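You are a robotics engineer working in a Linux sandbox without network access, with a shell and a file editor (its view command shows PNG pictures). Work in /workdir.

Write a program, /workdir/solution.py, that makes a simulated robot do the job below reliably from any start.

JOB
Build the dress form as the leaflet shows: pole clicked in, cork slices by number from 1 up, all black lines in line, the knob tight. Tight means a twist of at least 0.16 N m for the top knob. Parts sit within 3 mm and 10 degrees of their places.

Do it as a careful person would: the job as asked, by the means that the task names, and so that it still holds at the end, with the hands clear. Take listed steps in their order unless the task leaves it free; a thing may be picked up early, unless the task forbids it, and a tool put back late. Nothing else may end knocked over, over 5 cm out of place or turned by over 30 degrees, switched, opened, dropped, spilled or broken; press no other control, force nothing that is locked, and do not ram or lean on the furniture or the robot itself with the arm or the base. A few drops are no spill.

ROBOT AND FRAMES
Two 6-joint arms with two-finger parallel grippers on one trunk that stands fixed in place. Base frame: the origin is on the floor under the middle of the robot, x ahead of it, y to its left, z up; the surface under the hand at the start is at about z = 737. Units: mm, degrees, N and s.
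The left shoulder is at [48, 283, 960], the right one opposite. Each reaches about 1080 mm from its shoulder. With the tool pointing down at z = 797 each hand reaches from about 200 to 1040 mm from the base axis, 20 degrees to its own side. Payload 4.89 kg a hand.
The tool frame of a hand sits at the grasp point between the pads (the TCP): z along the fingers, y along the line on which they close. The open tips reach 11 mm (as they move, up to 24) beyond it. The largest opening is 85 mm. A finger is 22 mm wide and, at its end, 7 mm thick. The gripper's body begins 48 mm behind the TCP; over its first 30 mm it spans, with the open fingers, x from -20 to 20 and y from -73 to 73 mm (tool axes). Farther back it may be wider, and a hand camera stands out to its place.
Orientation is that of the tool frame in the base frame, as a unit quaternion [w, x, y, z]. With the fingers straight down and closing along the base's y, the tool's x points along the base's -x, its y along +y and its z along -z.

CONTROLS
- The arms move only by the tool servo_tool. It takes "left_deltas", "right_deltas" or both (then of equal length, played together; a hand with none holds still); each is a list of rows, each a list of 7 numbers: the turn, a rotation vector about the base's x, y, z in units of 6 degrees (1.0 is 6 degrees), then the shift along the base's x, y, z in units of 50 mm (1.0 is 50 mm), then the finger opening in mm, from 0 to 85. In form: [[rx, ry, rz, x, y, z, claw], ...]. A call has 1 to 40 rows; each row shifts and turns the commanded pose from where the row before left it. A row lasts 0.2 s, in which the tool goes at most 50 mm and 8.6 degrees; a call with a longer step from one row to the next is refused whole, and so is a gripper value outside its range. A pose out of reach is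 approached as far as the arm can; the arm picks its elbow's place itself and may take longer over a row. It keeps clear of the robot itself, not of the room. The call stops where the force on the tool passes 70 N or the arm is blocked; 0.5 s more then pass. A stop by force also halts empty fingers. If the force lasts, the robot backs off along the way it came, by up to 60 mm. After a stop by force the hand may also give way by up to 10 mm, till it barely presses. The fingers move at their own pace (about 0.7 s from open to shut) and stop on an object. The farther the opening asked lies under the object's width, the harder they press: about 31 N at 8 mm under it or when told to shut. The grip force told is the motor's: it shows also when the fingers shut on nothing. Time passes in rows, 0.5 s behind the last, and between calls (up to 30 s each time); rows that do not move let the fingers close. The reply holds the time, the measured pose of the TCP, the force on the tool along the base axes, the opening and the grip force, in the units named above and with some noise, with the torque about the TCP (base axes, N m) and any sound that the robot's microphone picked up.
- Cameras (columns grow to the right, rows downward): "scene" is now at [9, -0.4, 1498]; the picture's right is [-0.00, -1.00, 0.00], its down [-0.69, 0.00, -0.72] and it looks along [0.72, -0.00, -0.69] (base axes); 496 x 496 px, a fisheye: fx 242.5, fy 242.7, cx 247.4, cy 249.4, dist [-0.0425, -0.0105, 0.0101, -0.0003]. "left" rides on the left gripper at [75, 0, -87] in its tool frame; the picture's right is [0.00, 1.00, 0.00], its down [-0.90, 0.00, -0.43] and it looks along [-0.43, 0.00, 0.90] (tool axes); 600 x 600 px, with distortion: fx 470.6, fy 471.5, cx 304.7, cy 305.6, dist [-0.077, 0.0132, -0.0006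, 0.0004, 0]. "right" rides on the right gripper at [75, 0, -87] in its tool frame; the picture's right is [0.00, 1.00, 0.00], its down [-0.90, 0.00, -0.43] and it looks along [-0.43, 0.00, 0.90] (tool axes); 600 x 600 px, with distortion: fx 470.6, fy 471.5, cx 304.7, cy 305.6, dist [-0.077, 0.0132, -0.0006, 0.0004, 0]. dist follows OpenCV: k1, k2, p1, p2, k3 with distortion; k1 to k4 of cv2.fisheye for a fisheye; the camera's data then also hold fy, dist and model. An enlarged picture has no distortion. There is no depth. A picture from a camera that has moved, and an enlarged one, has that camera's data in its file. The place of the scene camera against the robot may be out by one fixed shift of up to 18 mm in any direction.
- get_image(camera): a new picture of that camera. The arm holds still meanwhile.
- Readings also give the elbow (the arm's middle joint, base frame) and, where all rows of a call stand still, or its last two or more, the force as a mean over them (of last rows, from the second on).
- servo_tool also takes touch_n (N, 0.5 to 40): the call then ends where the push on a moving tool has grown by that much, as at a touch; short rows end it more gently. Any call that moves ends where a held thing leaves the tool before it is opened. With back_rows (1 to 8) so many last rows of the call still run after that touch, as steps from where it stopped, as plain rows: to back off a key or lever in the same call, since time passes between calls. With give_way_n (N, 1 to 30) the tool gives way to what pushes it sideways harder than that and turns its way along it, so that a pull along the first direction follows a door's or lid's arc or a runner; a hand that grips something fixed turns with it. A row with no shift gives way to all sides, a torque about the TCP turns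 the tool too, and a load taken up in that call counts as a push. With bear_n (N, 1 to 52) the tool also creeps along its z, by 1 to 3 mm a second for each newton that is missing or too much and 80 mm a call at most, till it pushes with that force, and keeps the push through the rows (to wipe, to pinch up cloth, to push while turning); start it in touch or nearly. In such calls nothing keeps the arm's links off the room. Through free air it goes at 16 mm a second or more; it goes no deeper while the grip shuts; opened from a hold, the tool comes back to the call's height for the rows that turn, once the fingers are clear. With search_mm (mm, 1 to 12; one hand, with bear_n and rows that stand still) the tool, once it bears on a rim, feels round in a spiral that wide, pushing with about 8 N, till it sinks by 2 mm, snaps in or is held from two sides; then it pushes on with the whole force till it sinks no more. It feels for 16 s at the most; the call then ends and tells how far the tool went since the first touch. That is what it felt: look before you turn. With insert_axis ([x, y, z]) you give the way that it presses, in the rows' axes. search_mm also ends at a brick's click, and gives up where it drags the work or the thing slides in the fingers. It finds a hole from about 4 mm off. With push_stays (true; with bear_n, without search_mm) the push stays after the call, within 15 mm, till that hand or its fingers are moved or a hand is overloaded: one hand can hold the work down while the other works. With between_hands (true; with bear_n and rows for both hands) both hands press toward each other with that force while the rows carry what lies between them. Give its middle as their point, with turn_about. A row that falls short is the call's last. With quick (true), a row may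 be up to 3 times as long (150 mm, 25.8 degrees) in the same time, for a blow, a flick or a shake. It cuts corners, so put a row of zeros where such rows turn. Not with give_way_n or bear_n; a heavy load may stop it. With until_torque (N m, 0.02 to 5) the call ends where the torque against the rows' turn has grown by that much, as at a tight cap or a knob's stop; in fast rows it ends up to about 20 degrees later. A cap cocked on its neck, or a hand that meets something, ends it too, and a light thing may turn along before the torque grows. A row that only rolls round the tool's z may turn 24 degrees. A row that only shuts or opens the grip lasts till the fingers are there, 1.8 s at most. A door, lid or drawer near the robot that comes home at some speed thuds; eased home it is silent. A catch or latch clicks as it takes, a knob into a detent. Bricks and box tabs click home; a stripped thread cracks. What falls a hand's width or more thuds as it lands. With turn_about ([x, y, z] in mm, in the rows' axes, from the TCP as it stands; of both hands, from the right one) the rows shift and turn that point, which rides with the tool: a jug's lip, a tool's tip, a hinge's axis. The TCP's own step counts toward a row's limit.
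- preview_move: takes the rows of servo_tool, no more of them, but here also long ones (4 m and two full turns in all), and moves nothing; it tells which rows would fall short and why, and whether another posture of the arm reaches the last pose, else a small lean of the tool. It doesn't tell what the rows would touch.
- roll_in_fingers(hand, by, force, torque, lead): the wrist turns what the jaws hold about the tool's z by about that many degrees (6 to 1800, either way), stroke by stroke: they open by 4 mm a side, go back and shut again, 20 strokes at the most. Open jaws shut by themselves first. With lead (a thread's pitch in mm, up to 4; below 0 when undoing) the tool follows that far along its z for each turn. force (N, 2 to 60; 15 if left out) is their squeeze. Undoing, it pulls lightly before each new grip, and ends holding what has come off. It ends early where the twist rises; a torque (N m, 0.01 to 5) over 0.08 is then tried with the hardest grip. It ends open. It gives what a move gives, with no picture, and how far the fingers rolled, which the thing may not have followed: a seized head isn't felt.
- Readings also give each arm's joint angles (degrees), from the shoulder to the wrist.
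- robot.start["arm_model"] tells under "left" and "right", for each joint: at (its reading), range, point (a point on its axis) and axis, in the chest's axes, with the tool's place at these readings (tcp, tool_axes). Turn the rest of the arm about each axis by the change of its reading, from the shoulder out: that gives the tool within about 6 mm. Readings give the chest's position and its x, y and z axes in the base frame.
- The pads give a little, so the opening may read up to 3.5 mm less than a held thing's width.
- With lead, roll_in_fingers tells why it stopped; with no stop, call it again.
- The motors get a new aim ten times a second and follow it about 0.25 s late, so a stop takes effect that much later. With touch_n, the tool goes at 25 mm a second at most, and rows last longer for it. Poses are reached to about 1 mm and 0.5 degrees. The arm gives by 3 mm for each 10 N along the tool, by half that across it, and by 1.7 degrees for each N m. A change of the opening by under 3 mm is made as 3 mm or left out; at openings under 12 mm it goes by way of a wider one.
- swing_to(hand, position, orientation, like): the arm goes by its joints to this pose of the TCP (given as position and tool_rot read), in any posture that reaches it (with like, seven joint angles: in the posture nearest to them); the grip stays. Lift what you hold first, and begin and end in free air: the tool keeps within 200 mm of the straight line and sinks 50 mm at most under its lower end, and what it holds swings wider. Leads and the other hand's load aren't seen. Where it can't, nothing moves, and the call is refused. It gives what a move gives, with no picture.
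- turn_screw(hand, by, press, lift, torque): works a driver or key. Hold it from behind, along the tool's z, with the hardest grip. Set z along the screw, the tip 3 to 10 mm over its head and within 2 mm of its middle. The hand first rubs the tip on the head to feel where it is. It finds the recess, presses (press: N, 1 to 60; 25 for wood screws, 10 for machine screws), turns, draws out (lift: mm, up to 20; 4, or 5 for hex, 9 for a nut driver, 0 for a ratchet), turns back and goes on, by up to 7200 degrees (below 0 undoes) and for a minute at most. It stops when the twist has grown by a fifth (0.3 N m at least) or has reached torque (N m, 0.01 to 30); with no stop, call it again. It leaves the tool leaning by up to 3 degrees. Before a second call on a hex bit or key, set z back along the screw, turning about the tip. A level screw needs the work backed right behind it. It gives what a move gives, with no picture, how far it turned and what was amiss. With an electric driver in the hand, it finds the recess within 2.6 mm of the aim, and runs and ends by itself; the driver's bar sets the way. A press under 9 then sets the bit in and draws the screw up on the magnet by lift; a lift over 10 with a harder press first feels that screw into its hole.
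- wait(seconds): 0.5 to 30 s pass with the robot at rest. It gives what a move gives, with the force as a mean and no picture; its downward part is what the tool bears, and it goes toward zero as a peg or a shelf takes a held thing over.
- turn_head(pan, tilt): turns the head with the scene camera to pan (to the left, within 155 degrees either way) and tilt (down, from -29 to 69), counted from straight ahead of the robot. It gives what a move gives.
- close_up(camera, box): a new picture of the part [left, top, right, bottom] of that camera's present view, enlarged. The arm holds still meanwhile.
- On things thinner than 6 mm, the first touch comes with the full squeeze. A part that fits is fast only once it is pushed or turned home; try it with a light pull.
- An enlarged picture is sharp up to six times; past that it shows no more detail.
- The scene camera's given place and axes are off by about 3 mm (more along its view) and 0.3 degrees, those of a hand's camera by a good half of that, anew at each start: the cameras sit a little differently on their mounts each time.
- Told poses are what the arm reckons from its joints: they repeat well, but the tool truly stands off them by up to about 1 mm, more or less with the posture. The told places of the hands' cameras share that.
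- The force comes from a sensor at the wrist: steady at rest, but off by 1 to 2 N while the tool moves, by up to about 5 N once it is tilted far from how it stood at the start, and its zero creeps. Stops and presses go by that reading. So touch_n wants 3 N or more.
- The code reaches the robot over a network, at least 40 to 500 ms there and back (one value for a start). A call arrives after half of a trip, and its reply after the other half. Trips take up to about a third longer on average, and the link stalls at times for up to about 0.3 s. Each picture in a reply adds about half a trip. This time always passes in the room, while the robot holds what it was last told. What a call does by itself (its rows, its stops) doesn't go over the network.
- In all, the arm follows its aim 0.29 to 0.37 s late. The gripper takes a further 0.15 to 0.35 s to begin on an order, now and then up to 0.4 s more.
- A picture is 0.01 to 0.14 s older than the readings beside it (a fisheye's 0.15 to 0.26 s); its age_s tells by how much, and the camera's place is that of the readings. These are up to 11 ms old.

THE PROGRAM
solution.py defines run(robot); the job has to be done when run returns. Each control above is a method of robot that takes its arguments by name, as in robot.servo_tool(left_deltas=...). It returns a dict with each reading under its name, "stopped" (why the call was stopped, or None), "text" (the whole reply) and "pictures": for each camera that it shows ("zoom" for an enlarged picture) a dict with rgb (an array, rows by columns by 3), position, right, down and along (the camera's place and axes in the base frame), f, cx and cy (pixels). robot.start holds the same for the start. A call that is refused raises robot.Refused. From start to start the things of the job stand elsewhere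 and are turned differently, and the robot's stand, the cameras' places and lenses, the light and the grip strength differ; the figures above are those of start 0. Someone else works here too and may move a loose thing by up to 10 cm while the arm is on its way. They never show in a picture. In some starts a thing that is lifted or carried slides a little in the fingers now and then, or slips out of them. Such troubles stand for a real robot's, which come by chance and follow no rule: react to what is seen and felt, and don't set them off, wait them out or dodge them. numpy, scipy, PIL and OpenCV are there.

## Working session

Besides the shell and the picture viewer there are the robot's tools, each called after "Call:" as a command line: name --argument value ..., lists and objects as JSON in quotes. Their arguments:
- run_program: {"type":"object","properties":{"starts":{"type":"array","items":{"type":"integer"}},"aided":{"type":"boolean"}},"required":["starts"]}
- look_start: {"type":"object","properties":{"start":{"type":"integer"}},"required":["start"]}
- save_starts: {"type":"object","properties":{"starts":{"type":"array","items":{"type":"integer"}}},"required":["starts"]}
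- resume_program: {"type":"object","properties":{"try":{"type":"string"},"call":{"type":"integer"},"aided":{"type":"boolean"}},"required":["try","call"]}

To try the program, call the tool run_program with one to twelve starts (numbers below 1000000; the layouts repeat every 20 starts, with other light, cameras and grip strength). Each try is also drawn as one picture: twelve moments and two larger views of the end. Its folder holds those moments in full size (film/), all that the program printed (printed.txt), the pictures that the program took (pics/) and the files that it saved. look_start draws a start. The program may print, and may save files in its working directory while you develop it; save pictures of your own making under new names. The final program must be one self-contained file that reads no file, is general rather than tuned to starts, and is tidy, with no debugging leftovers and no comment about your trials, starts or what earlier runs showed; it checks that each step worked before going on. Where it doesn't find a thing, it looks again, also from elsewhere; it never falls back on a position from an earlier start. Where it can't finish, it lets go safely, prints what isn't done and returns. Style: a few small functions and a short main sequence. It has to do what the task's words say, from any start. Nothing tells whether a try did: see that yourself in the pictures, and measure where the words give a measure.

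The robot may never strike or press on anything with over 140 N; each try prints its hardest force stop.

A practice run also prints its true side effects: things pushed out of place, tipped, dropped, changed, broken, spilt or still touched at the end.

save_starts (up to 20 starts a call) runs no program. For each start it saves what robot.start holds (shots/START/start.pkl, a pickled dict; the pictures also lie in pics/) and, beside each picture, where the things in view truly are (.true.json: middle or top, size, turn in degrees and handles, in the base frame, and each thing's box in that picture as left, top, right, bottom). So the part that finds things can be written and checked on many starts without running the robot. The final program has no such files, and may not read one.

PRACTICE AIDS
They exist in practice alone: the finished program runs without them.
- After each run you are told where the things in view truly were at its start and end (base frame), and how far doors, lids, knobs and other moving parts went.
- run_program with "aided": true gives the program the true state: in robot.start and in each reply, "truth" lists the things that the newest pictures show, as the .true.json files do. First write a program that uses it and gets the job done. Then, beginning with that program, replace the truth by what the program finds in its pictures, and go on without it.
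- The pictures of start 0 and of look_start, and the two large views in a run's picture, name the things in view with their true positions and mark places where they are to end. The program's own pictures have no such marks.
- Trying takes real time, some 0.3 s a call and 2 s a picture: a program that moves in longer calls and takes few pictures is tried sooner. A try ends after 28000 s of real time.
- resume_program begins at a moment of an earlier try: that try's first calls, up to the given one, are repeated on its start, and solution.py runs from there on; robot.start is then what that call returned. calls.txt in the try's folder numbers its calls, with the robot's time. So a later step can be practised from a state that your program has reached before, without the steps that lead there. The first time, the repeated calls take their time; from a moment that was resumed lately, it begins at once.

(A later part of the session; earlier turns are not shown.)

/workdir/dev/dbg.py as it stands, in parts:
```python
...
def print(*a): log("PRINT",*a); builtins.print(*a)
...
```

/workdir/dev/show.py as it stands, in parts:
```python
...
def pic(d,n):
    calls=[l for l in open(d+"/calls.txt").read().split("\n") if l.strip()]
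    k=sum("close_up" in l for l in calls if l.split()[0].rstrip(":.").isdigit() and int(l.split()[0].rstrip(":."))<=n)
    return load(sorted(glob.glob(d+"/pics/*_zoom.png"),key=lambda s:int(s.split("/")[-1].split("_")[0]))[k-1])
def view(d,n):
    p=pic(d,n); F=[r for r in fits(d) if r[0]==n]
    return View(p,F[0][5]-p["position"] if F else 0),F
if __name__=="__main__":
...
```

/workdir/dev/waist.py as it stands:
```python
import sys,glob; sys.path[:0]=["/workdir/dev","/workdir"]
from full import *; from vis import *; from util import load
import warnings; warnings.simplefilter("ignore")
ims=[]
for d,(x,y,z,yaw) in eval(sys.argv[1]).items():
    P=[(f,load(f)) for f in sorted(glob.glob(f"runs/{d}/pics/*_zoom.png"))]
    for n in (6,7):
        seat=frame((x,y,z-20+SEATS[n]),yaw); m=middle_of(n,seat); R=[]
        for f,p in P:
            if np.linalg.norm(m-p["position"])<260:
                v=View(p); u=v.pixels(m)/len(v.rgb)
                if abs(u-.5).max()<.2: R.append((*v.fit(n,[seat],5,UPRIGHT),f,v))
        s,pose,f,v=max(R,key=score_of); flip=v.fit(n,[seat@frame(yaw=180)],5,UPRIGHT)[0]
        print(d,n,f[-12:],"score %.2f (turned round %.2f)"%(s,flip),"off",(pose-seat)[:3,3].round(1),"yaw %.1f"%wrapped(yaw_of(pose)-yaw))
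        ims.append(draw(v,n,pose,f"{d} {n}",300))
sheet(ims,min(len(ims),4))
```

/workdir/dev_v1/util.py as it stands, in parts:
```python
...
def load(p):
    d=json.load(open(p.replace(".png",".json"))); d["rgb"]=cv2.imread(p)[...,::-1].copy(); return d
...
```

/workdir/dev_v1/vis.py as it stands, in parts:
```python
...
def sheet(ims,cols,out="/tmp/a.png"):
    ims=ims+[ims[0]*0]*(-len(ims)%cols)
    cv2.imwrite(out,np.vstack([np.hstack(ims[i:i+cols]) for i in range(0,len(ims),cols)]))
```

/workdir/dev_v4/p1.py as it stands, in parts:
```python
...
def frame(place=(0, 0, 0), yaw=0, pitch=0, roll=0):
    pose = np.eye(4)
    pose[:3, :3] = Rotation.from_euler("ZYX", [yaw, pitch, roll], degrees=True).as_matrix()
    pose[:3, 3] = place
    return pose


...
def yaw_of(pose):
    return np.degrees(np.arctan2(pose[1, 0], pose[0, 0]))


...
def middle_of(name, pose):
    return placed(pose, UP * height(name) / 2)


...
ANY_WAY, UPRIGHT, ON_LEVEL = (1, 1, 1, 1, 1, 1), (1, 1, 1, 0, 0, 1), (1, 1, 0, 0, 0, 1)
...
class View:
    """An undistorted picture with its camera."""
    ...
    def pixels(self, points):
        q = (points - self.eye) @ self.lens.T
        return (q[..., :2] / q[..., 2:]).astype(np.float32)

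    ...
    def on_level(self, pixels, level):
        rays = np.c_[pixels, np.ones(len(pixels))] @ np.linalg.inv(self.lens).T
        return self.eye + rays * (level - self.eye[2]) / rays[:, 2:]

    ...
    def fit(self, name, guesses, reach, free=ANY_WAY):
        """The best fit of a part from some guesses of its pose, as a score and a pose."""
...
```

View /tmp/a.png

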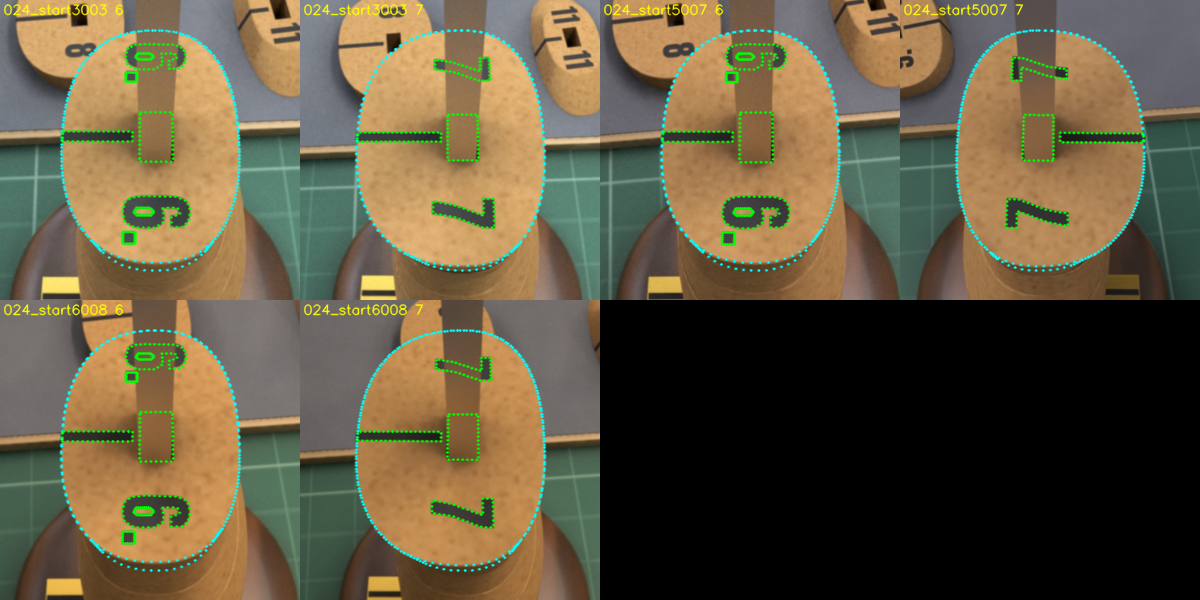

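Call:
run_program --starts '[13012,14013,15014,16015,17016,18017,19018,20019,21000,22003]'

```text
start 13012: the program ran to its end; ended at 1589 s after 778 calls; force stops 0; side effects: none; picture: runs/025_start13012/film.png
truly, at the start (base frame, mm): form foot middle [687.0, 154.0, 757.0], turned -86.0 degrees; wooden collar middle [603.0, 629.0, 755.0], turned -74.0 degrees; cork slice middle [672.0, -5.0, 755.0], turned -79.0 degrees; cork slice middle [742.0, 449.0, 755.0], turned -93.0 degrees; cork slice middle [527.0, -117.0, 755.0], turned -70.0 degrees; cork slice middle [526.0, 227.0, 753.0], turned -3.0 degrees; cork slice middle [463.0, 463.0, 753.0], turned 18.0 degrees; cork slice middle [547.0, 6.0, 755.0], turned 32.0 degrees; cork slice middle [647.0, -157.0, 755.0], turned -95.0 degrees; cork slice middle [670.0, 309.0, 755.0], turned 4.0 degrees; cork slice middle [773.0, 2.0, 755.0], turned -75.0 degrees; cork slice middle [590.0, 452.0, 755.0], turned -16.0 degrees; cork slice middle [751.0, 318.0, 755.0], turned -79.0 degrees; neck piece middle [569.0, 587.0, 751.0], turned -179.0 degrees; flat pole middle [796.0, -186.0, 881.0], turned -85.0 degrees; top knob middle [605.0, -234.0, 759.0], turned -59.0 degrees
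truly, at the end (base frame, mm): form foot middle [687.0, 154.0, 757.0], turned -86.0 degrees; wooden collar middle [688.0, 154.0, 795.0], turned -86.0 degrees; cork slice middle [690.0, 154.0, 821.0], turned -86.0 degrees; cork slice middle [690.0, 154.0, 837.0], turned -87.0 degrees; cork slice middle [690.0, 155.0, 853.0], turned -86.0 degrees; cork slice middle [688.0, 154.0, 869.0], turned -86.0 degrees; cork slice middle [687.0, 154.0, 884.0], turned -87.0 degrees; cork slice middle [683.0, 154.0, 932.0], turned -86.0 degrees; cork slice middle [683.0, 154.0, 948.0], turned -86.0 degrees; cork slice middle [685.0, 154.0, 964.0], turned -87.0 degrees; cork slice middle [687.0, 154.0, 980.0], turned -86.0 degrees; neck piece middle [687.0, 154.0, 999.0], turned -86.0 degrees
Trouble with slice 4: it slipped out of the fingers.
Trouble with the knob: it slipped out of the fingers.
Trouble with the knob: no hand can get at the knob.
Stopped because the knob is nowhere to be seen. Not on the form: the knob.

start 14013: the program ran to its end; ended at 990 s after 398 calls; force stops 0; side effects: none; picture: runs/025_start14013/film.png
truly, at the start (base frame, mm): form foot middle [744.0, 85.0, 752.0], turned -85.0 degrees; wooden collar middle [566.0, 532.0, 748.0], turned -170.0 degrees; cork slice middle [725.0, -65.0, 750.0], turned -76.0 degrees; cork slice middle [826.0, 477.0, 750.0], turned -15.0 degrees; cork slice middle [613.0, -180.0, 750.0], turned -146.0 degrees; cork slice middle [578.0, 237.0, 750.0], turned -83.0 degrees; cork slice middle [522.0, 420.0, 750.0], turned -107.0 degrees; cork slice middle [581.0, -41.0, 750.0], turned 51.0 degrees; cork slice middle [788.0, -228.0, 750.0], turned -118.0 degrees; cork slice middle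 [709.0, 227.0, 750.0], turned 175.0 degrees; cork slice middle [825.0, -53.0, 750.0], turned -72.0 degrees; cork slice middle [637.0, 400.0, 750.0], turned -179.0 degrees; cork slice middle [807.0, 264.0, 750.0], turned -78.0 degrees; neck piece middle [601.0, 566.0, 743.0], turned 43.0 degrees; flat pole middle [858.0, -240.0, 876.0], turned -82.0 degrees; top knob middle [676.0, -281.0, 754.0], turned -130.0 degrees
truly, at the end (base frame, mm): form foot middle [744.0, 85.0, 752.0], turned -85.0 degrees; wooden collar middle [745.0, 85.0, 790.0], turned 95.0 degrees; cork slice middle [747.0, 85.0, 816.0], turned -85.0 degrees; cork slice middle [747.0, 85.0, 832.0], turned -85.0 degrees; cork slice middle [746.0, 85.0, 847.0], turned -85.0 degrees; cork slice middle [745.0, 85.0, 863.0], turned -85.0 degrees; cork slice middle [744.0, 85.0, 879.0], turned -85.0 degrees; cork slice middle [743.0, 85.0, 895.0], turned -85.0 degrees; cork slice middle [740.0, 84.0, 911.0], turned -85.0 degrees; cork slice middle [740.0, 84.0, 927.0], turned -85.0 degrees; cork slice middle [739.0, 85.0, 943.0], turned -85.0 degrees; cork slice middle [742.0, 85.0, 959.0], turned -86.0 degrees; cork slice middle [745.0, 85.0, 975.0], turned -86.0 degrees; neck piece middle [744.0, 85.0, 994.0], turned -85.0 degrees; flat pole middle [744.0, 85.0, 884.0], turned -85.0 degrees; top knob middle [744.0, 85.0, 1019.0], turned -15.0 degrees
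Trouble with slice 7: the fingers missed slice 7.

start 15014: the program ran to its end; ended at 939 s after 371 calls; force stops 0; side effects: none; picture: runs/025_start15014/film.png
truly, at the start (base frame, mm): form foot middle [798.0, 43.0, 754.0], turned -92.0 degrees; wooden collar middle [782.0, 525.0, 752.0], turned -60.0 degrees; cork slice middle [762.0, -87.0, 752.0], turned 17.0 degrees; cork slice middle [926.0, 365.0, 752.0], turned -4.0 degrees; cork slice middle [639.0, -205.0, 752.0], turned -138.0 degrees; cork slice middle [644.0, 199.0, 752.0], turned 154.0 degrees; cork slice middle [647.0, 324.0, 752.0], turned -38.0 degrees; cork slice middle [621.0, -84.0, 750.0], turned 72.0 degrees; cork slice middle [776.0, -220.0, 752.0], turned -47.0 degrees; cork slice middle [791.0, 210.0, 752.0], turned -88.0 degrees; cork slice middle [891.0, -109.0, 752.0], turned -81.0 degrees; cork slice middle [786.0, 347.0, 752.0], turned 68.0 degrees; cork slice middle [904.0, 208.0, 752.0], turned -85.0 degrees; neck piece middle [687.0, 440.0, 755.0], turned 144.0 degrees; flat pole middle [894.0, -298.0, 878.0], turned -91.0 degrees; top knob middle [660.0, -329.0, 756.0], turned 117.0 degrees
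truly, at the end (base frame, mm): form foot middle [798.0, 44.0, 754.0], turned -92.0 degrees; wooden collar middle [798.0, 44.0, 792.0], turned 88.0 degrees; cork slice middle [800.0, 44.0, 818.0], turned -92.0 degrees; cork slice middle [800.0, 44.0, 834.0], turned -92.0 degrees; cork slice middle [800.0, 44.0, 850.0], turned -92.0 degrees; cork slice middle [798.0, 43.0, 866.0], turned -93.0 degrees; cork slice middle [798.0, 44.0, 882.0], turned -93.0 degrees; cork slice middle [793.0, 44.0, 929.0], turned -93.0 degrees; cork slice middle [793.0, 44.0, 945.0], turned -93.0 degrees; cork slice middle [796.0, 43.0, 961.0], turned -92.0 degrees; cork slice middle [798.0, 44.0, 977.0], turned -92.0 degrees; neck piece middle [798.0, 43.0, 996.0], turned -92.0 degrees; flat pole middle [798.0, 44.0, 887.0], turned -93.0 degrees; top knob middle [798.0, 44.0, 1021.0], turned 26.0 degrees

start 16015: the program ran to its end; ended at 1065 s after 439 calls; force stops 0; side effects: none; picture: runs/025_start16015/film.png
truly, at the start (base frame, mm): form foot middle [751.0, 61.0, 767.0], turned -90.0 degrees; wooden collar middle [583.0, 498.0, 763.0], turned 2.0 degrees; cork slice middle [728.0, -101.0, 765.0], turned -30.0 degrees; cork slice middle [802.0, 358.0, 765.0], turned -92.0 degrees; cork slice middle [619.0, -213.0, 765.0], turned -88.0 degrees; cork slice middle [574.0, 136.0, 765.0], turned -140.0 degrees; cork slice middle [611.0, 306.0, 765.0], turned -29.0 degrees; cork slice middle [610.0, -82.0, 765.0], turned 54.0 degrees; cork slice middle [735.0, -227.0, 765.0], turned -106.0 degrees; cork slice middle [703.0, 214.0, 765.0], turned -81.0 degrees; cork slice middle [846.0, -88.0, 765.0], turned -74.0 degrees; cork slice middle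 [728.0, 349.0, 765.0], turned 99.0 degrees; cork slice middle [815.0, 227.0, 765.0], turned -78.0 degrees; neck piece middle [649.0, 492.0, 758.0], turned -56.0 degrees; flat pole middle [875.0, -275.0, 892.0], turned -84.0 degrees; top knob middle [714.0, -330.0, 769.0], turned -84.0 degrees
truly, at the end (base frame, mm): form foot middle [751.0, 61.0, 767.0], turned -91.0 degrees; wooden collar middle [751.0, 61.0, 805.0], turned -91.0 degrees; cork slice middle [753.0, 61.0, 831.0], turned -91.0 degrees; cork slice middle [754.0, 61.0, 847.0], turned -91.0 degrees; cork slice middle [753.0, 61.0, 863.0], turned -90.0 degrees; cork slice middle [751.0, 61.0, 879.0], turned -91.0 degrees; cork slice middle [751.0, 61.0, 895.0], turned -91.0 degrees; cork slice middle [750.0, 61.0, 911.0], turned -91.0 degrees; cork slice middle [747.0, 61.0, 927.0], turned -90.0 degrees; cork slice middle [746.0, 61.0, 942.0], turned -91.0 degrees; cork slice middle [746.0, 61.0, 958.0], turned -91.0 degrees; cork slice middle [749.0, 61.0, 974.0], turned -91.0 degrees; cork slice middle [751.0, 61.0, 990.0], turned -90.0 degrees; neck piece middle [750.0, 61.0, 1009.0], turned 89.0 degrees; flat pole middle [751.0, 61.0, 900.0], turned -91.0 degrees; top knob middle [751.0, 61.0, 1035.0], turned -174.0 degrees
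Trouble with slice 1: the fingers missed slice 1.

start 17016: the program ran to its end; ended at 1052 s after 374 calls; force stops 0; side effects: none; picture: runs/025_start17016/film.png
truly, at the start (base frame, mm): form foot middle [709.0, 2.0, 750.0], turned -102.0 degrees; wooden collar middle [717.0, 410.0, 758.0], turned 125.0 degrees; cork slice middle [692.0, -143.0, 748.0], turned 21.0 degrees; cork slice middle [833.0, 353.0, 748.0], turned -3.0 degrees; cork slice middle [542.0, -303.0, 748.0], turned 179.0 degrees; cork slice middle [601.0, 150.0, 748.0], turned 162.0 degrees; cork slice middle [569.0, 281.0, 747.0], turned 99.0 degrees; cork slice middle [561.0, -100.0, 748.0], turned -129.0 degrees; cork slice middle [678.0, -273.0, 748.0], turned -20.0 degrees; cork slice middle [733.0, 156.0, 748.0], turned 173.0 degrees; cork slice middle [807.0, -163.0, 748.0], turned -85.0 degrees; cork slice middle [706.0, 262.0, 748.0], turned -179.0 degrees; cork slice middle [831.0, 152.0, 748.0], turned -89.0 degrees; neck piece middle [620.0, 383.0, 751.0], turned -86.0 degrees; flat pole middle [799.0, -352.0, 874.0], turned -95.0 degrees; top knob middle [627.0, -348.0, 752.0], turned -170.0 degrees
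truly, at the end (base frame, mm): form foot middle [709.0, 2.0, 750.0], turned -102.0 degrees; wooden collar middle [709.0, 2.0, 788.0], turned -101.0 degrees; cork slice middle [711.0, 2.0, 814.0], turned -100.0 degrees; cork slice middle [712.0, 2.0, 830.0], turned -100.0 degrees; cork slice middle [711.0, 2.0, 846.0], turned -99.0 degrees; cork slice middle [710.0, 2.0, 861.0], turned -102.0 degrees; cork slice middle [708.0, 3.0, 877.0], turned -102.0 degrees; cork slice middle [707.0, 2.0, 893.0], turned -102.0 degrees; cork slice middle [705.0, 3.0, 909.0], turned -102.0 degrees; cork slice middle [705.0, 3.0, 925.0], turned -101.0 degrees; cork slice middle [704.0, 3.0, 941.0], turned -102.0 degrees; cork slice middle [707.0, 3.0, 957.0], turned -102.0 degrees; cork slice middle [709.0, 2.0, 973.0], turned -102.0 degrees; neck piece middle [709.0, 2.0, 992.0], turned 79.0 degrees; flat pole middle [709.0, 2.0, 882.0], turned -102.0 degrees; top knob middle [709.0, 2.0, 1017.0], turned 179.0 degrees

start 18017: the program ran to its end; ended at 1054 s after 411 calls; force stops 0; side effects: none; picture: runs/025_start18017/film.png
truly, at the start (base frame, mm): form foot middle [821.0, 35.0, 753.0], turned -88.0 degrees; wooden collar middle [863.0, 418.0, 761.0], turned -1.0 degrees; cork slice middle [794.0, -130.0, 751.0], turned -85.0 degrees; cork slice middle [966.0, 352.0, 750.0], turned 49.0 degrees; cork slice middle [683.0, -259.0, 751.0], turned -88.0 degrees; cork slice middle [655.0, 175.0, 751.0], turned 43.0 degrees; cork slice middle [644.0, 416.0, 751.0], turned -36.0 degrees; cork slice middle [635.0, -123.0, 751.0], turned -69.0 degrees; cork slice middle [806.0, -241.0, 751.0], turned 69.0 degrees; cork slice middle [798.0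, 182.0, 751.0], turned -86.0 degrees; cork slice middle [895.0, -133.0, 751.0], turned -81.0 degrees; cork slice middle [800.0, 315.0, 751.0], turned -94.0 degrees; cork slice middle [911.0, 184.0, 751.0], turned -83.0 degrees; neck piece middle [721.0, 464.0, 744.0], turned -42.0 degrees; flat pole middle [899.0, -322.0, 877.0], turned -91.0 degrees; top knob middle [705.0, -348.0, 755.0], turned -91.0 degrees
truly, at the end (base frame, mm): form foot middle [742.0, 29.0, 753.0], turned -89.0 degrees; wooden collar middle [742.0, 29.0, 791.0], turned 91.0 degrees; cork slice middle [745.0, 29.0, 817.0], turned -89.0 degrees; cork slice middle [745.0, 29.0, 833.0], turned -89.0 degrees; cork slice middle [745.0, 29.0, 849.0], turned -90.0 degrees; cork slice middle [743.0, 29.0, 865.0], turned -90.0 degrees; cork slice middle [742.0, 29.0, 880.0], turned -89.0 degrees; cork slice middle [741.0, 28.0, 896.0], turned -89.0 degrees; cork slice middle [739.0, 29.0, 912.0], turned -89.0 degrees; cork slice middle [738.0, 28.0, 928.0], turned -89.0 degrees; cork slice middle [738.0, 29.0, 944.0], turned -89.0 degrees; cork slice middle [740.0, 28.0, 960.0], turned -88.0 degrees; cork slice middle [743.0, 28.0, 976.0], turned -89.0 degrees; neck piece middle [743.0, 29.0, 995.0], turned -88.0 degrees; flat pole middle [742.0, 29.0, 885.0], turned -89.0 degrees; top knob middle [742.0, 29.0, 1020.0], turned -96.0 degrees
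Trouble with slice 10: it slipped out of the fingers.

start 19018: the program ran to its end; ended at 909 s after 381 calls; force stops 0; side effects: none; picture: runs/025_start19018/film.png
truly, at the start (base frame, mm): form foot middle [702.0, 23.0, 756.0], turned -86.0 degrees; wooden collar middle [670.0, 490.0, 754.0], turned 179.0 degrees; cork slice middle [691.0, -146.0, 754.0], turned -81.0 degrees; cork slice middle [843.0, 373.0, 750.0], turned 179.0 degrees; cork slice middle [561.0, -260.0, 754.0], turned -23.0 degrees; cork slice middle [543.0, 163.0, 754.0], turned 67.0 degrees; cork slice middle [521.0, 335.0, 754.0], turned 6.0 degrees; cork slice middle [571.0, -113.0, 754.0], turned -73.0 degrees; cork slice middle [692.0, -278.0, 754.0], turned -95.0 degrees; cork slice middle [666.0, 169.0, 754.0], turned -84.0 degrees; cork slice middle [792.0, -141.0, 754.0], turned -77.0 degrees; cork slice middle [662.0, 301.0, 754.0], turned -92.0 degrees; cork slice middle [779.0, 175.0, 754.0], turned -81.0 degrees; neck piece middle [616.0, 461.0, 747.0], turned 66.0 degrees; flat pole middle [810.0, -330.0, 880.0], turned -87.0 degrees; top knob middle [659.0, -354.0, 758.0], turned 113.0 degrees
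truly, at the end (base frame, mm): form foot middle [702.0, 24.0, 756.0], turned -86.0 degrees; wooden collar middle [703.0, 23.0, 794.0], turned 93.0 degrees; cork slice middle [705.0, 24.0, 820.0], turned -87.0 degrees; cork slice middle [705.0, 23.0, 835.0], turned -86.0 degrees; cork slice middle [705.0, 24.0, 851.0], turned -86.0 degrees; cork slice middle [703.0, 24.0, 867.0], turned -86.0 degrees; cork slice middle [702.0, 24.0, 883.0], turned -86.0 degrees; cork slice middle [701.0, 23.0, 899.0], turned -86.0 degrees; cork slice middle [699.0, 24.0, 915.0], turned -86.0 degrees; cork slice middle [698.0, 23.0, 931.0], turned -86.0 degrees; cork slice middle [698.0, 24.0, 947.0], turned -86.0 degrees; cork slice middle [701.0, 23.0, 963.0], turned -86.0 degrees; cork slice middle [702.0, 24.0, 979.0], turned -86.0 degrees; neck piece middle [702.0, 24.0, 998.0], turned -86.0 degrees; flat pole middle [702.0, 24.0, 888.0], turned -86.0 degrees; top knob middle [702.0, 24.0, 1023.0], turned 117.0 degrees

start 20019: the program ran to its end; ended at 1021 s after 381 calls; force stops 0; side effects: none; picture: runs/025_start20019/film.png
truly, at the start (base frame, mm): form foot middle [716.0, 134.0, 758.0], turned -83.0 degrees; wooden collar middle [597.0, 588.0, 756.0], turned 44.0 degrees; cork slice middle [665.0, 2.0, 756.0], turned -1.0 degrees; cork slice middle [763.0, 490.0, 756.0], turned -44.0 degrees; cork slice middle [564.0, -100.0, 756.0], turned 122.0 degrees; cork slice middle [485.0, 242.0, 754.0], turned 172.0 degrees; cork slice middle [522.0, 368.0, 756.0], turned 91.0 degrees; cork slice middle [571.0, 5.0, 756.0], turned 115.0 degrees; cork slice middle [715.0, -192.0, 756.0], turned -7.0 degrees; cork slice middle [671.0,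 275.0, 756.0], turned 20.0 degrees; cork slice middle [786.0, -11.0, 756.0], turned -74.0 degrees; cork slice middle [634.0, 425.0, 756.0], turned -89.0 degrees; cork slice middle [758.0, 305.0, 756.0], turned -78.0 degrees; neck piece middle [522.0, 499.0, 759.0], turned -114.0 degrees; flat pole middle [814.0, -198.0, 882.0], turned -84.0 degrees; top knob middle [630.0, -250.0, 760.0], turned 73.0 degrees
truly, at the end (base frame, mm): form foot middle [716.0, 134.0, 758.0], turned -84.0 degrees; wooden collar middle [716.0, 134.0, 796.0], turned -83.0 degrees; cork slice middle [719.0, 134.0, 822.0], turned -83.0 degrees; cork slice middle [719.0, 134.0, 838.0], turned -83.0 degrees; cork slice middle [719.0, 134.0, 854.0], turned -83.0 degrees; cork slice middle [717.0, 134.0, 870.0], turned -83.0 degrees; cork slice middle [715.0, 134.0, 886.0], turned -83.0 degrees; cork slice middle [715.0, 133.0, 902.0], turned -83.0 degrees; cork slice middle [713.0, 133.0, 917.0], turned -83.0 degrees; cork slice middle [712.0, 133.0, 933.0], turned -83.0 degrees; cork slice middle [711.0, 133.0, 949.0], turned -84.0 degrees; cork slice middle [714.0, 133.0, 965.0], turned -83.0 degrees; cork slice middle [716.0, 134.0, 981.0], turned -83.0 degrees; neck piece middle [716.0, 134.0, 1000.0], turned 96.0 degrees; flat pole middle [716.0, 134.0, 891.0], turned -84.0 degrees; top knob middle [716.0, 134.0, 1025.0], turned 80.0 degrees
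Trouble with slice 4: it slipped out of the fingers.
Trouble with slice 10: it slipped out of the fingers.

start 21000: the program ran to its end; ended at 972 s after 380 calls; force stops 0; side effects: none; picture: runs/025_start21000/film.png
truly, at the start (base frame, mm): form foot middle [753.0, -29.0, 754.0], turned -82.0 degrees; wooden collar middle [685.0, 342.0, 762.0], turned -61.0 degrees; cork slice middle [732.0, -191.0, 752.0], turned -82.0 degrees; cork slice middle [823.0, 260.0, 752.0], turned -96.0 degrees; cork slice middle [569.0, -346.0, 750.0], turned 132.0 degrees; cork slice middle [564.0, 75.0, 752.0], turned -148.0 degrees; cork slice middle [568.0, 318.0, 752.0], turned 106.0 degrees; cork slice middle [621.0, -149.0, 752.0], turned -62.0 degrees; cork slice middle [731.0, -323.0, 752.0], turned -96.0 degrees; cork slice middle [682.0, 109.0, 752.0], turned 162.0 degrees; cork slice middle [832.0, -188.0, 752.0], turned -78.0 degrees; cork slice middle [692.0, 258.0, 752.0], turned 25.0 degrees; cork slice middle [825.0, 129.0, 752.0], turned -82.0 degrees; neck piece middle [695.0, 442.0, 745.0], turned -31.0 degrees; flat pole middle [847.0, -377.0, 878.0], turned -88.0 degrees; top knob middle [683.0, -419.0, 755.0], turned -88.0 degrees
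truly, at the end (base frame, mm): form foot middle [753.0, -29.0, 754.0], turned -82.0 degrees; wooden collar middle [753.0, -29.0, 792.0], turned 98.0 degrees; cork slice middle [755.0, -29.0, 817.0], turned -83.0 degrees; cork slice middle [756.0, -28.0, 833.0], turned -82.0 degrees; cork slice middle [755.0, -29.0, 849.0], turned -83.0 degrees; cork slice middle [753.0, -29.0, 865.0], turned -83.0 degrees; cork slice middle [752.0, -29.0, 881.0], turned -82.0 degrees; cork slice middle [752.0, -29.0, 897.0], turned -83.0 degrees; cork slice middle [749.0, -30.0, 913.0], turned -83.0 degrees; cork slice middle [748.0, -30.0, 929.0], turned -83.0 degrees; cork slice middle [749.0, -30.0, 945.0], turned -83.0 degrees; cork slice middle [751.0, -30.0, 961.0], turned -82.0 degrees; cork slice middle [753.0, -29.0, 977.0], turned -83.0 degrees; neck piece middle [753.0, -29.0, 996.0], turned -83.0 degrees; flat pole middle [753.0, -29.0, 886.0], turned -83.0 degrees; top knob middle [753.0, -29.0, 1021.0], turned -79.0 degrees

start 22003: the program ran to its end; ended at 959 s after 389 calls; force stops 0; side effects: none; picture: runs/025_start22003/film.png
truly, at the start (base frame, mm): form foot middle [794.0, -80.0, 761.0], turned -96.0 degrees; wooden collar middle [816.0, 385.0, 759.0], turned 18.0 degrees; cork slice middle [770.0, -243.0, 759.0], turned -87.0 degrees; cork slice middle [911.0, 282.0, 759.0], turned 58.0 degrees; cork slice middle [610.0, -361.0, 759.0], turned -10.0 degrees; cork slice middle [620.0, 49.0, 759.0], turned -39.0 degrees; cork slice middle [629.0, 279.0, 759.0], turned 99.0 degrees; cork slice middle [638.0, -212.0, 759.0], turned 63.0 degrees; cork slice middle [712.0, -384.0, 759.0], turned 100.0 degrees; cork slice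 middle [765.0, 73.0, 759.0], turned -90.0 degrees; cork slice middle [871.0, -250.0, 759.0], turned -83.0 degrees; cork slice middle [775.0, 205.0, 759.0], turned -98.0 degrees; cork slice middle [878.0, 67.0, 759.0], turned -87.0 degrees; neck piece middle [671.0, 349.0, 752.0], turned 90.0 degrees; flat pole middle [868.0, -439.0, 885.0], turned -93.0 degrees; top knob middle [682.0, -468.0, 763.0], turned 29.0 degrees
truly, at the end (base frame, mm): form foot middle [794.0, -80.0, 761.0], turned -96.0 degrees; wooden collar middle [794.0, -80.0, 799.0], turned 84.0 degrees; cork slice middle [797.0, -81.0, 825.0], turned -96.0 degrees; cork slice middle [796.0, -81.0, 841.0], turned -96.0 degrees; cork slice middle [796.0, -81.0, 856.0], turned -95.0 degrees; cork slice middle [794.0, -80.0, 872.0], turned -95.0 degrees; cork slice middle [793.0, -80.0, 888.0], turned -95.0 degrees; cork slice middle [789.0, -80.0, 936.0], turned -96.0 degrees; cork slice middle [790.0, -80.0, 952.0], turned -96.0 degrees; cork slice middle [792.0, -80.0, 968.0], turned -95.0 degrees; cork slice middle [794.0, -80.0, 984.0], turned -95.0 degrees; neck piece middle [794.0, -80.0, 1003.0], turned -95.0 degrees; flat pole middle [794.0, -80.0, 893.0], turned -96.0 degrees; top knob middle [794.0, -80.0, 1028.0], turned 23.0 degrees
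Trouble with slice 1: slice 1 is not where it was expected.
```

```bash
cd /workdir; python3 dev/waist.py '{"025_start15014":(798,44,754,-92),"025_start22003":(794,-80,761,-96)}'; cat > /tmp/foot.py <<'E'
import sys,glob; sys.path[:0]=["/workdir/dev","/workdir"]
from show import *
import warnings; warnings.simplefilter("ignore")
d="runs/025_start18017"; C=[l.split() for l in open(d+"/calls.txt") if "close_up" in l]
F=sorted(glob.glob(d+"/pics/*_zoom.png")); ims=[]
for c,f in list(zip(C,F))[:46]:
    v=View(load(f)); g=frame((785,32,733),-88); u=v.pixels(middle_of("foot",g))/len(v.rgb)
    if abs(u-.5).max()<.35:
        s,p=v.fit("foot",[g],55,ON_LEVEL); print(c[:2],f[-12:],v.eye.round(),"%.2f"%s,p[:3,3].round(),round(yaw_of(p)))
        ims.append(cv2.putText(cv2.resize(np.uint8(v.rgb[...,::-1]),(300,300),interpolation=cv2.INTER_AREA),f"{c[0]} {c[1]}s",(3,16),0,.55,(0,0,255),2))
sheet(ims[:8],4)
E
python3 /tmp/foot.py; sed -n 55,82p runs/025_start18017/calls.txt | awk '{printf "%s:%s:%s ",$1,$2,substr($4,1,5)}'; echo; grep -A14 "PUSH foot" runs/023_start57/log.txt | cut -c1-150
```

```text
025_start15014 6 272_zoom.png score 0.68 (turned round 0.33) off [-0.1 -1.  -1.9] yaw -0.6
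025_start15014 7 290_zoom.png score 0.75 (turned round 0.32) off [ 0.5 -0.6 -1.5] yaw -0.1
025_start22003 6 310_zoom.png score 0.68 (turned round 0.30) off [-1.5  0.8 -2.5] yaw -0.2
025_start22003 7 327_zoom.png score 0.75 (turned round 0.31) off [-1.   1.1 -1.9] yaw 0.2
['5', '7.3'] 006_zoom.png [   8.    0. 1496.] 0.71 [828.  34. 733.] -88
['8', '11.4'] 009_zoom.png [ 728.   49. 1159.] 0.56 [821.  36. 733.] -88
['11', '16.2'] 013_zoom.png [   8.    0. 1496.] 0.70 [828.  35. 733.] -88
['14', '17.4'] 016_zoom.png [   8.    0. 1496.] 0.71 [828.  35. 733.] -88
['75', '199.9'] 095_zoom.png [   8.    0. 1496.] 0.69 [748.  28. 733.] -89
['78', '204.0'] 099_zoom.png [ 649.   44. 1156.] 0.61 [742.  30. 733.] -89
['87', '222.3'] 109_zoom.png [617.  27. 897.] 0.17 [759.  28. 733.] -85
['88', '222.7'] 110_zoom.png [617.  26. 897.] 0.14 [756.  28. 733.] -87
['116', '269.8'] 141_zoom.png [   8.    0. 1496.] 0.64 [747.  28. 733.] -89
['123', '281.9'] 149_zoom.png [ 743.   27. 1176.] 0.37 [743.  29. 733.] -90
['131', '307.1'] 159_zoom.png [ 742.   65. 1180.] 0.38 [743.  29. 733.] -89
55:146.6:servo 56:150.1:servo 57:150.2:close 58:154.0:servo 59:157.8:servo 60:157.9:close 61:163.7:servo 62:163.8:close 63:167.6:servo 64:171.1:servo 65:171.3:close 66:177.2:servo 67:177.4:close 68:181.1:servo 69:186.4:servo 70:191.1:servo 71:193.8:servo 72:195.3:servo 73:199.5:servo 74:199.6:close 75:199.9:close 76:200.2:close 77:203.8:servo 78:204.0:close 79:208.0:servo 80:212.0:servo 81:212.1:close 82:213.6:servo 
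 65   152   326 PUSH foot left:None [859.9  33.2 797.6] [ 90.   0. 180.] [811.9  33.2 797.6] [ 90.   0. 180.] 35
 66   155   327    . r 13  [399.2, -299.1, 1299.6] F [-0.7, 0.4, -0.5] w 85.1 0.2 
 67   159   330    . l 16  [858.9, 32.8, 867.5] F [-0.2, 0.2, -0.2] w 0.0 23.4 
 68   163   333    . l 11 {'touch_n': 5} [859.6, 32.9, 797.3] F [-0.2, 0.1, 0.0] w 0.0 23.5 
 69   165   335    . l 8 {'touch_n': 35} [816.0, 33.5, 804.7] F [8.6, 0.1, 11.9] w 0.0 22.9 
 70   167   336    . l 3  [821.4, 33.3, 867.9] F [-0.1, -0.3, -0.7] w 0.0 23.3 
 70   167   336 MOUNT pole
 70   167   336 SURVEY
 71   171   339    . l 16  [398.9, 300.0, 1299.3] F [0.5, -0.4, -0.5] w 0.0 23.0 
 74   171   341 SEARCH foot
 75   175   343    . l 12  [766.5, 42.7, 1080.3] F [0.0, -0.3, -0.3] w 85.1 0.0 
 76   175   344   FIT search foot 0.89 [790.4  35.5 745.6] [-89.   0.   0.] moved [-1.6  1.5 -0.3] 
 76   175   344 TAKE pole right [ 884.7 -321.9  853.3] [178.4  45.  180. ] w14/44
 77   178   346    . l 12  [400.3, 299.8, 1300.2] F [0.3, -0.2, -0.2] w 84.8 0.1 
 78   182   348    . r 14  [834.9, -320.0, 903.3] F [-1.5, 1.5, 1.2] w 44.5 0.0 
```

View /tmp/a.png

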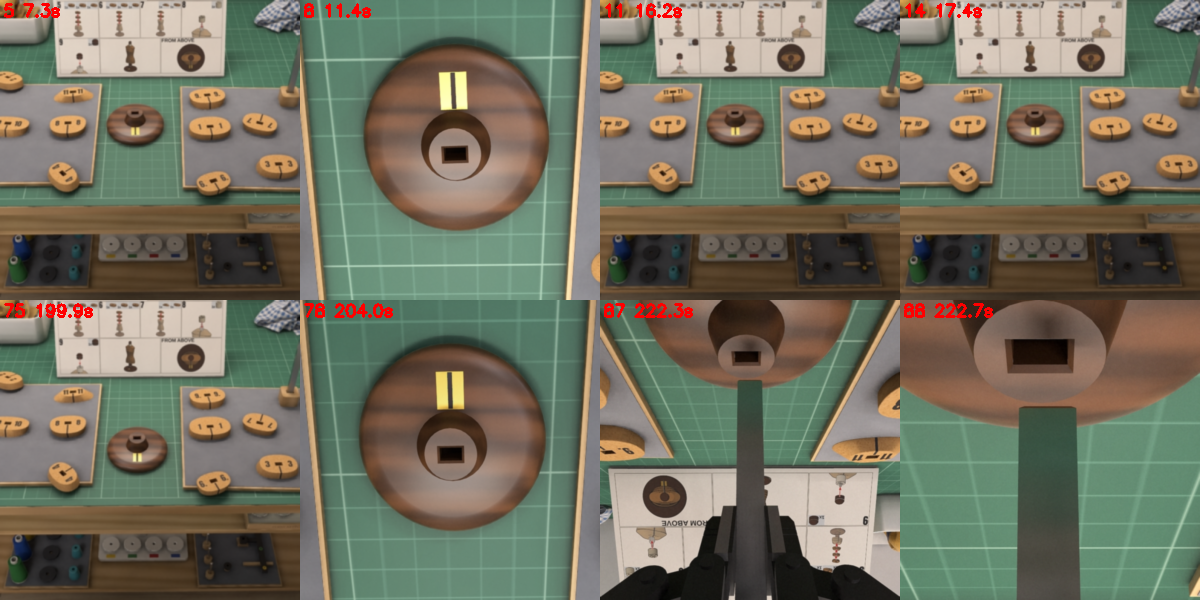

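View /workdir/runs/025_start13012/film.png

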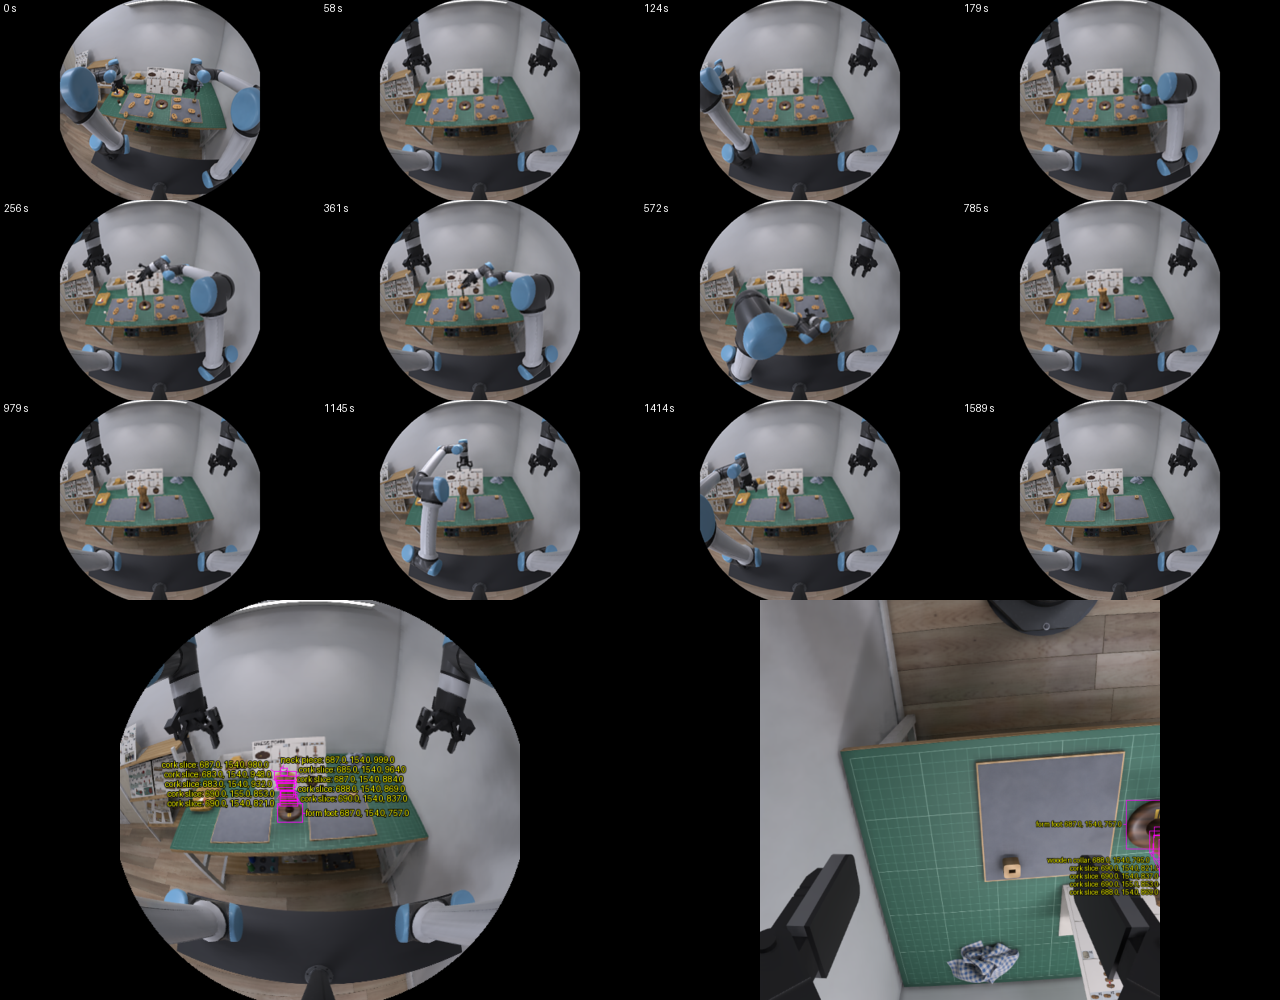

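```bash
cd /workdir; cat > /tmp/k.py <<'E'
import sys,glob; sys.path[:0]=["/workdir/dev","/workdir"]
from show import *
d="runs/025_start13012"; C=[l.split() for l in open(d+"/calls.txt") if "close_up" in l]
F=sorted(glob.glob(d+"/pics/*_zoom.png")); ims=[]; a,b=map(float,sys.argv[1:3])
for c,f in zip(C,F):
    if a<float(c[1])<b:
        p=load(f)
        if p["position"][0]<50 and abs(p["along"][1])>.2: continue
        ims.append(cv2.putText(cv2.resize(np.uint8(p["rgb"][...,::-1]),(200,200),interpolation=cv2.INTER_AREA),f"{c[0]} {c[1]}s",(3,14),0,.5,(0,0,255),2))
print(len(ims)); sheet(ims[:30],6)
E
python3 /tmp/k.py 805 1010; cat > solution.py <<'E'
def run(robot):
    print({k: robot.start[k] for k in ("left_position", "left_ft_force", "stopped")})
E
```

```text
38
```

View /tmp/a.png

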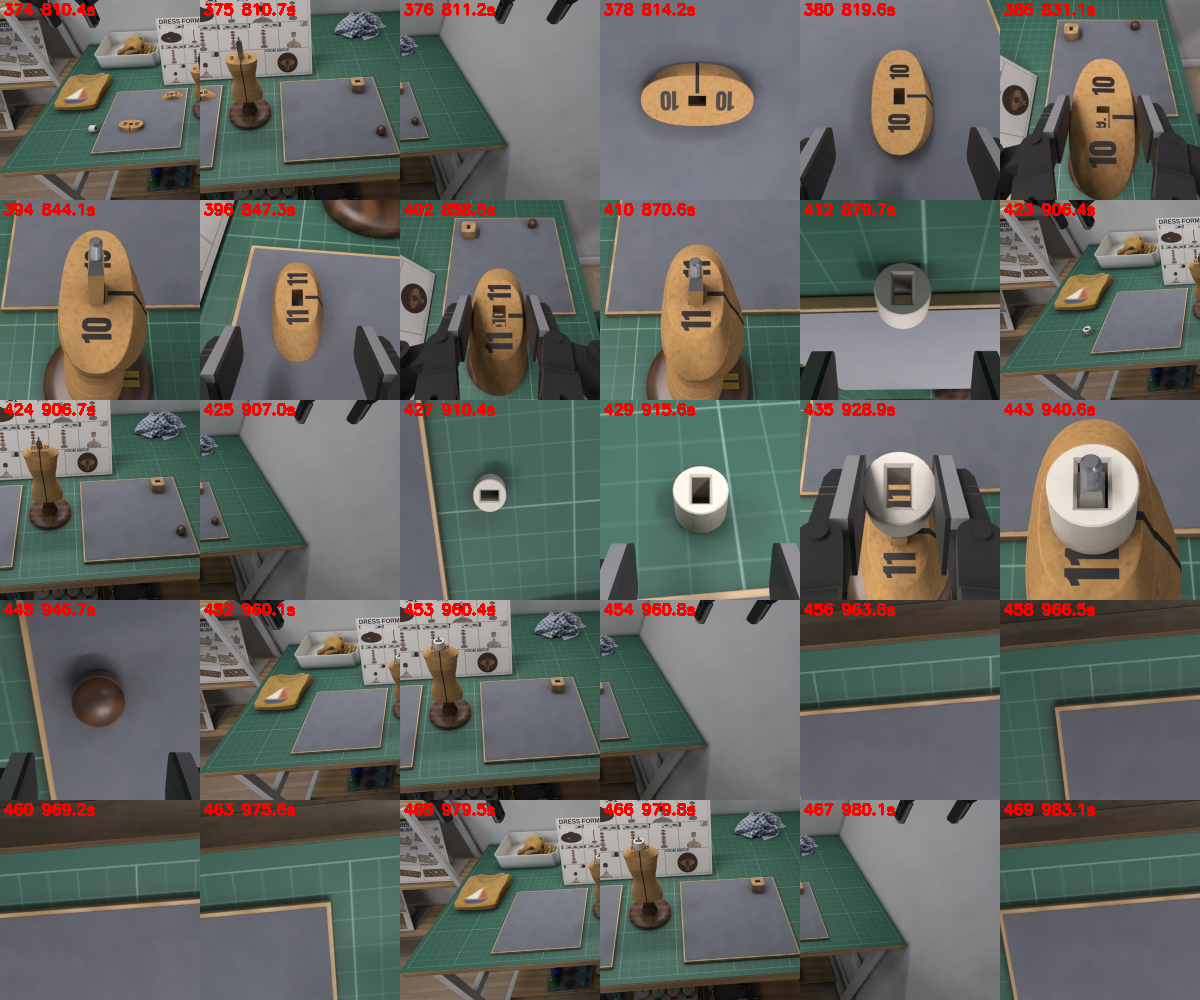

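Call:
resume_program --try "025_start18017" --call 70

```text
start 18017: the program ran to its end; ended at 191 s after 0 calls; force stops 0; side effects: none; picture: runs/026_start18017/film.png
truly, at the start (base frame, mm): form foot middle [821.0, 35.0, 753.0], turned -88.0 degrees; wooden collar middle [863.0, 418.0, 761.0], turned -1.0 degrees; cork slice middle [794.0, -130.0, 751.0], turned -85.0 degrees; cork slice middle [966.0, 352.0, 750.0], turned 49.0 degrees; cork slice middle [683.0, -259.0, 751.0], turned -88.0 degrees; cork slice middle [655.0, 175.0, 751.0], turned 43.0 degrees; cork slice middle [644.0, 416.0, 751.0], turned -36.0 degrees; cork slice middle [635.0, -123.0, 751.0], turned -69.0 degrees; cork slice middle [806.0, -241.0, 751.0], turned 69.0 degrees; cork slice middle [798.0, 182.0, 751.0], turned -86.0 degrees; cork slice middle [895.0, -133.0, 751.0], turned -81.0 degrees; cork slice middle [800.0, 315.0, 751.0], turned -94.0 degrees; cork slice middle [911.0, 184.0, 751.0], turned -83.0 degrees; neck piece middle [721.0, 464.0, 744.0], turned -42.0 degrees; flat pole middle [899.0, -322.0, 877.0], turned -91.0 degrees; top knob middle [705.0, -348.0, 755.0], turned -91.0 degrees
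truly, at the end (base frame, mm): form foot middle [742.0, 29.0, 753.0], turned -89.0 degrees; wooden collar middle [863.0, 418.0, 761.0], turned -1.0 degrees; cork slice middle [794.0, -130.0, 751.0], turned -85.0 degrees; cork slice middle [966.0, 352.0, 750.0], turned 49.0 degrees; cork slice middle [683.0, -259.0, 751.0], turned -88.0 degrees; cork slice middle [655.0, 175.0, 751.0], turned 43.0 degrees; cork slice middle [644.0, 416.0, 751.0], turned -36.0 degrees; cork slice middle [635.0, -123.0, 751.0], turned -69.0 degrees; cork slice middle [806.0, -241.0, 751.0], turned 69.0 degrees; cork slice middle [798.0, 182.0, 751.0], turned -86.0 degrees; cork slice middle [895.0, -133.0, 751.0], turned -81.0 degrees; cork slice middle [800.0, 315.0, 751.0], turned -94.0 degrees; cork slice middle [911.0, 184.0, 751.0], turned -83.0 degrees; neck piece middle [721.0, 464.0, 744.0], turned -42.0 degrees; flat pole middle [899.0, -322.0, 877.0], turned -91.0 degrees; top knob middle [705.0, -348.0, 755.0], turned -91.0 degrees
{'left_position': [858.0, 35.5, 784.9], 'left_ft_force': [0.4, -0.1, 0.0], 'stopped': None}
```

```bash
cd /workdir; cp dev/full.py solution.py; cmp solution.py runs/025_start22003/solution.py && echo restored
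```

```text
restored
```

```bash
cd /workdir; cat > /tmp/k.py <<'E'
import sys,glob; sys.path[:0]=["/workdir/dev","/workdir"]
from show import *
d="runs/025_start13012"; C=[l.split() for l in open(d+"/calls.txt") if "close_up" in l]
F=sorted(glob.glob(d+"/pics/*_zoom.png")); P=[(c,load(f)) for c,f in zip(C,F) if float(c[1])>982]
k=next(i for i,(c,p) in enumerate(P) if p["position"][0]<50); ims=[]
def spot(p): v=View(p); return v.on_level([[len(v.rgb)/2]*2],745)[0]
pick=[P[k-1]]+[(c,p) for c,p in P[:k-1] if 760<spot(p)[0]<1080 and -120<spot(p)[1]<420]
for c,p in pick[:12]:
    ims.append(cv2.putText(cv2.resize(np.uint8(p["rgb"][...,::-1]),(300,300),interpolation=cv2.INTER_AREA),f"{c[0]} {spot(p)[:2].round()}",(3,14),0,.5,(0,0,255),2))
print(len(pick)); sheet(ims,4)
E
python3 /tmp/k.py
```

```text
1
```

View /tmp/a.png

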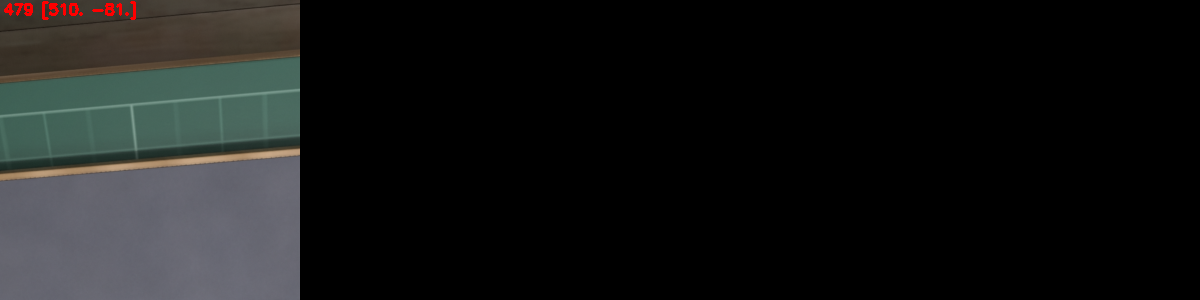

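```bash
cd /workdir; cat > /tmp/k.py <<'E'
import sys,glob; sys.path[:0]=["/workdir/dev","/workdir"]
from show import *
from itertools import groupby
d="runs/025_start13012"; C=[l.split() for l in open(d+"/calls.txt") if "close_up" in l]
F=sorted(glob.glob(d+"/pics/*_zoom.png")); P=[(c,load(f)) for c,f in zip(C,F) if float(c[1])>950]
G=[list(g) for k,g in groupby(P,lambda q:q[1]["position"][0]<50) if not k]; print([(g[0][0][0],g[-1][0][0],len(g)) for g in G])
g=next(g for g in G if len(g)>12); ims=[]
def spot(p): v=View(p); return v.on_level([[len(v.rgb)/2]*2],745)[0]
pick=[g[-1]]+[(c,p) for c,p in G[-1] if 760<spot(p)[0]<1200 and -120<spot(p)[1]<420]
for c,p in pick[:15]:
    ims.append(cv2.putText(cv2.resize(np.uint8(p["rgb"][...,::-1]),(250,250),interpolation=cv2.INTER_AREA),f"{c[0]} {spot(p)[:2].round()}",(3,14),0,.5,(0,0,255),2))
print(len(pick)); sheet(ims,5)
E
python3 /tmp/k.py
```

```text
[('456', '463', 4), ('469', '479', 5), ('485', '579', 38), ('585', '594', 5), ('600', '608', 4), ('614', '777', 69)]
15
```

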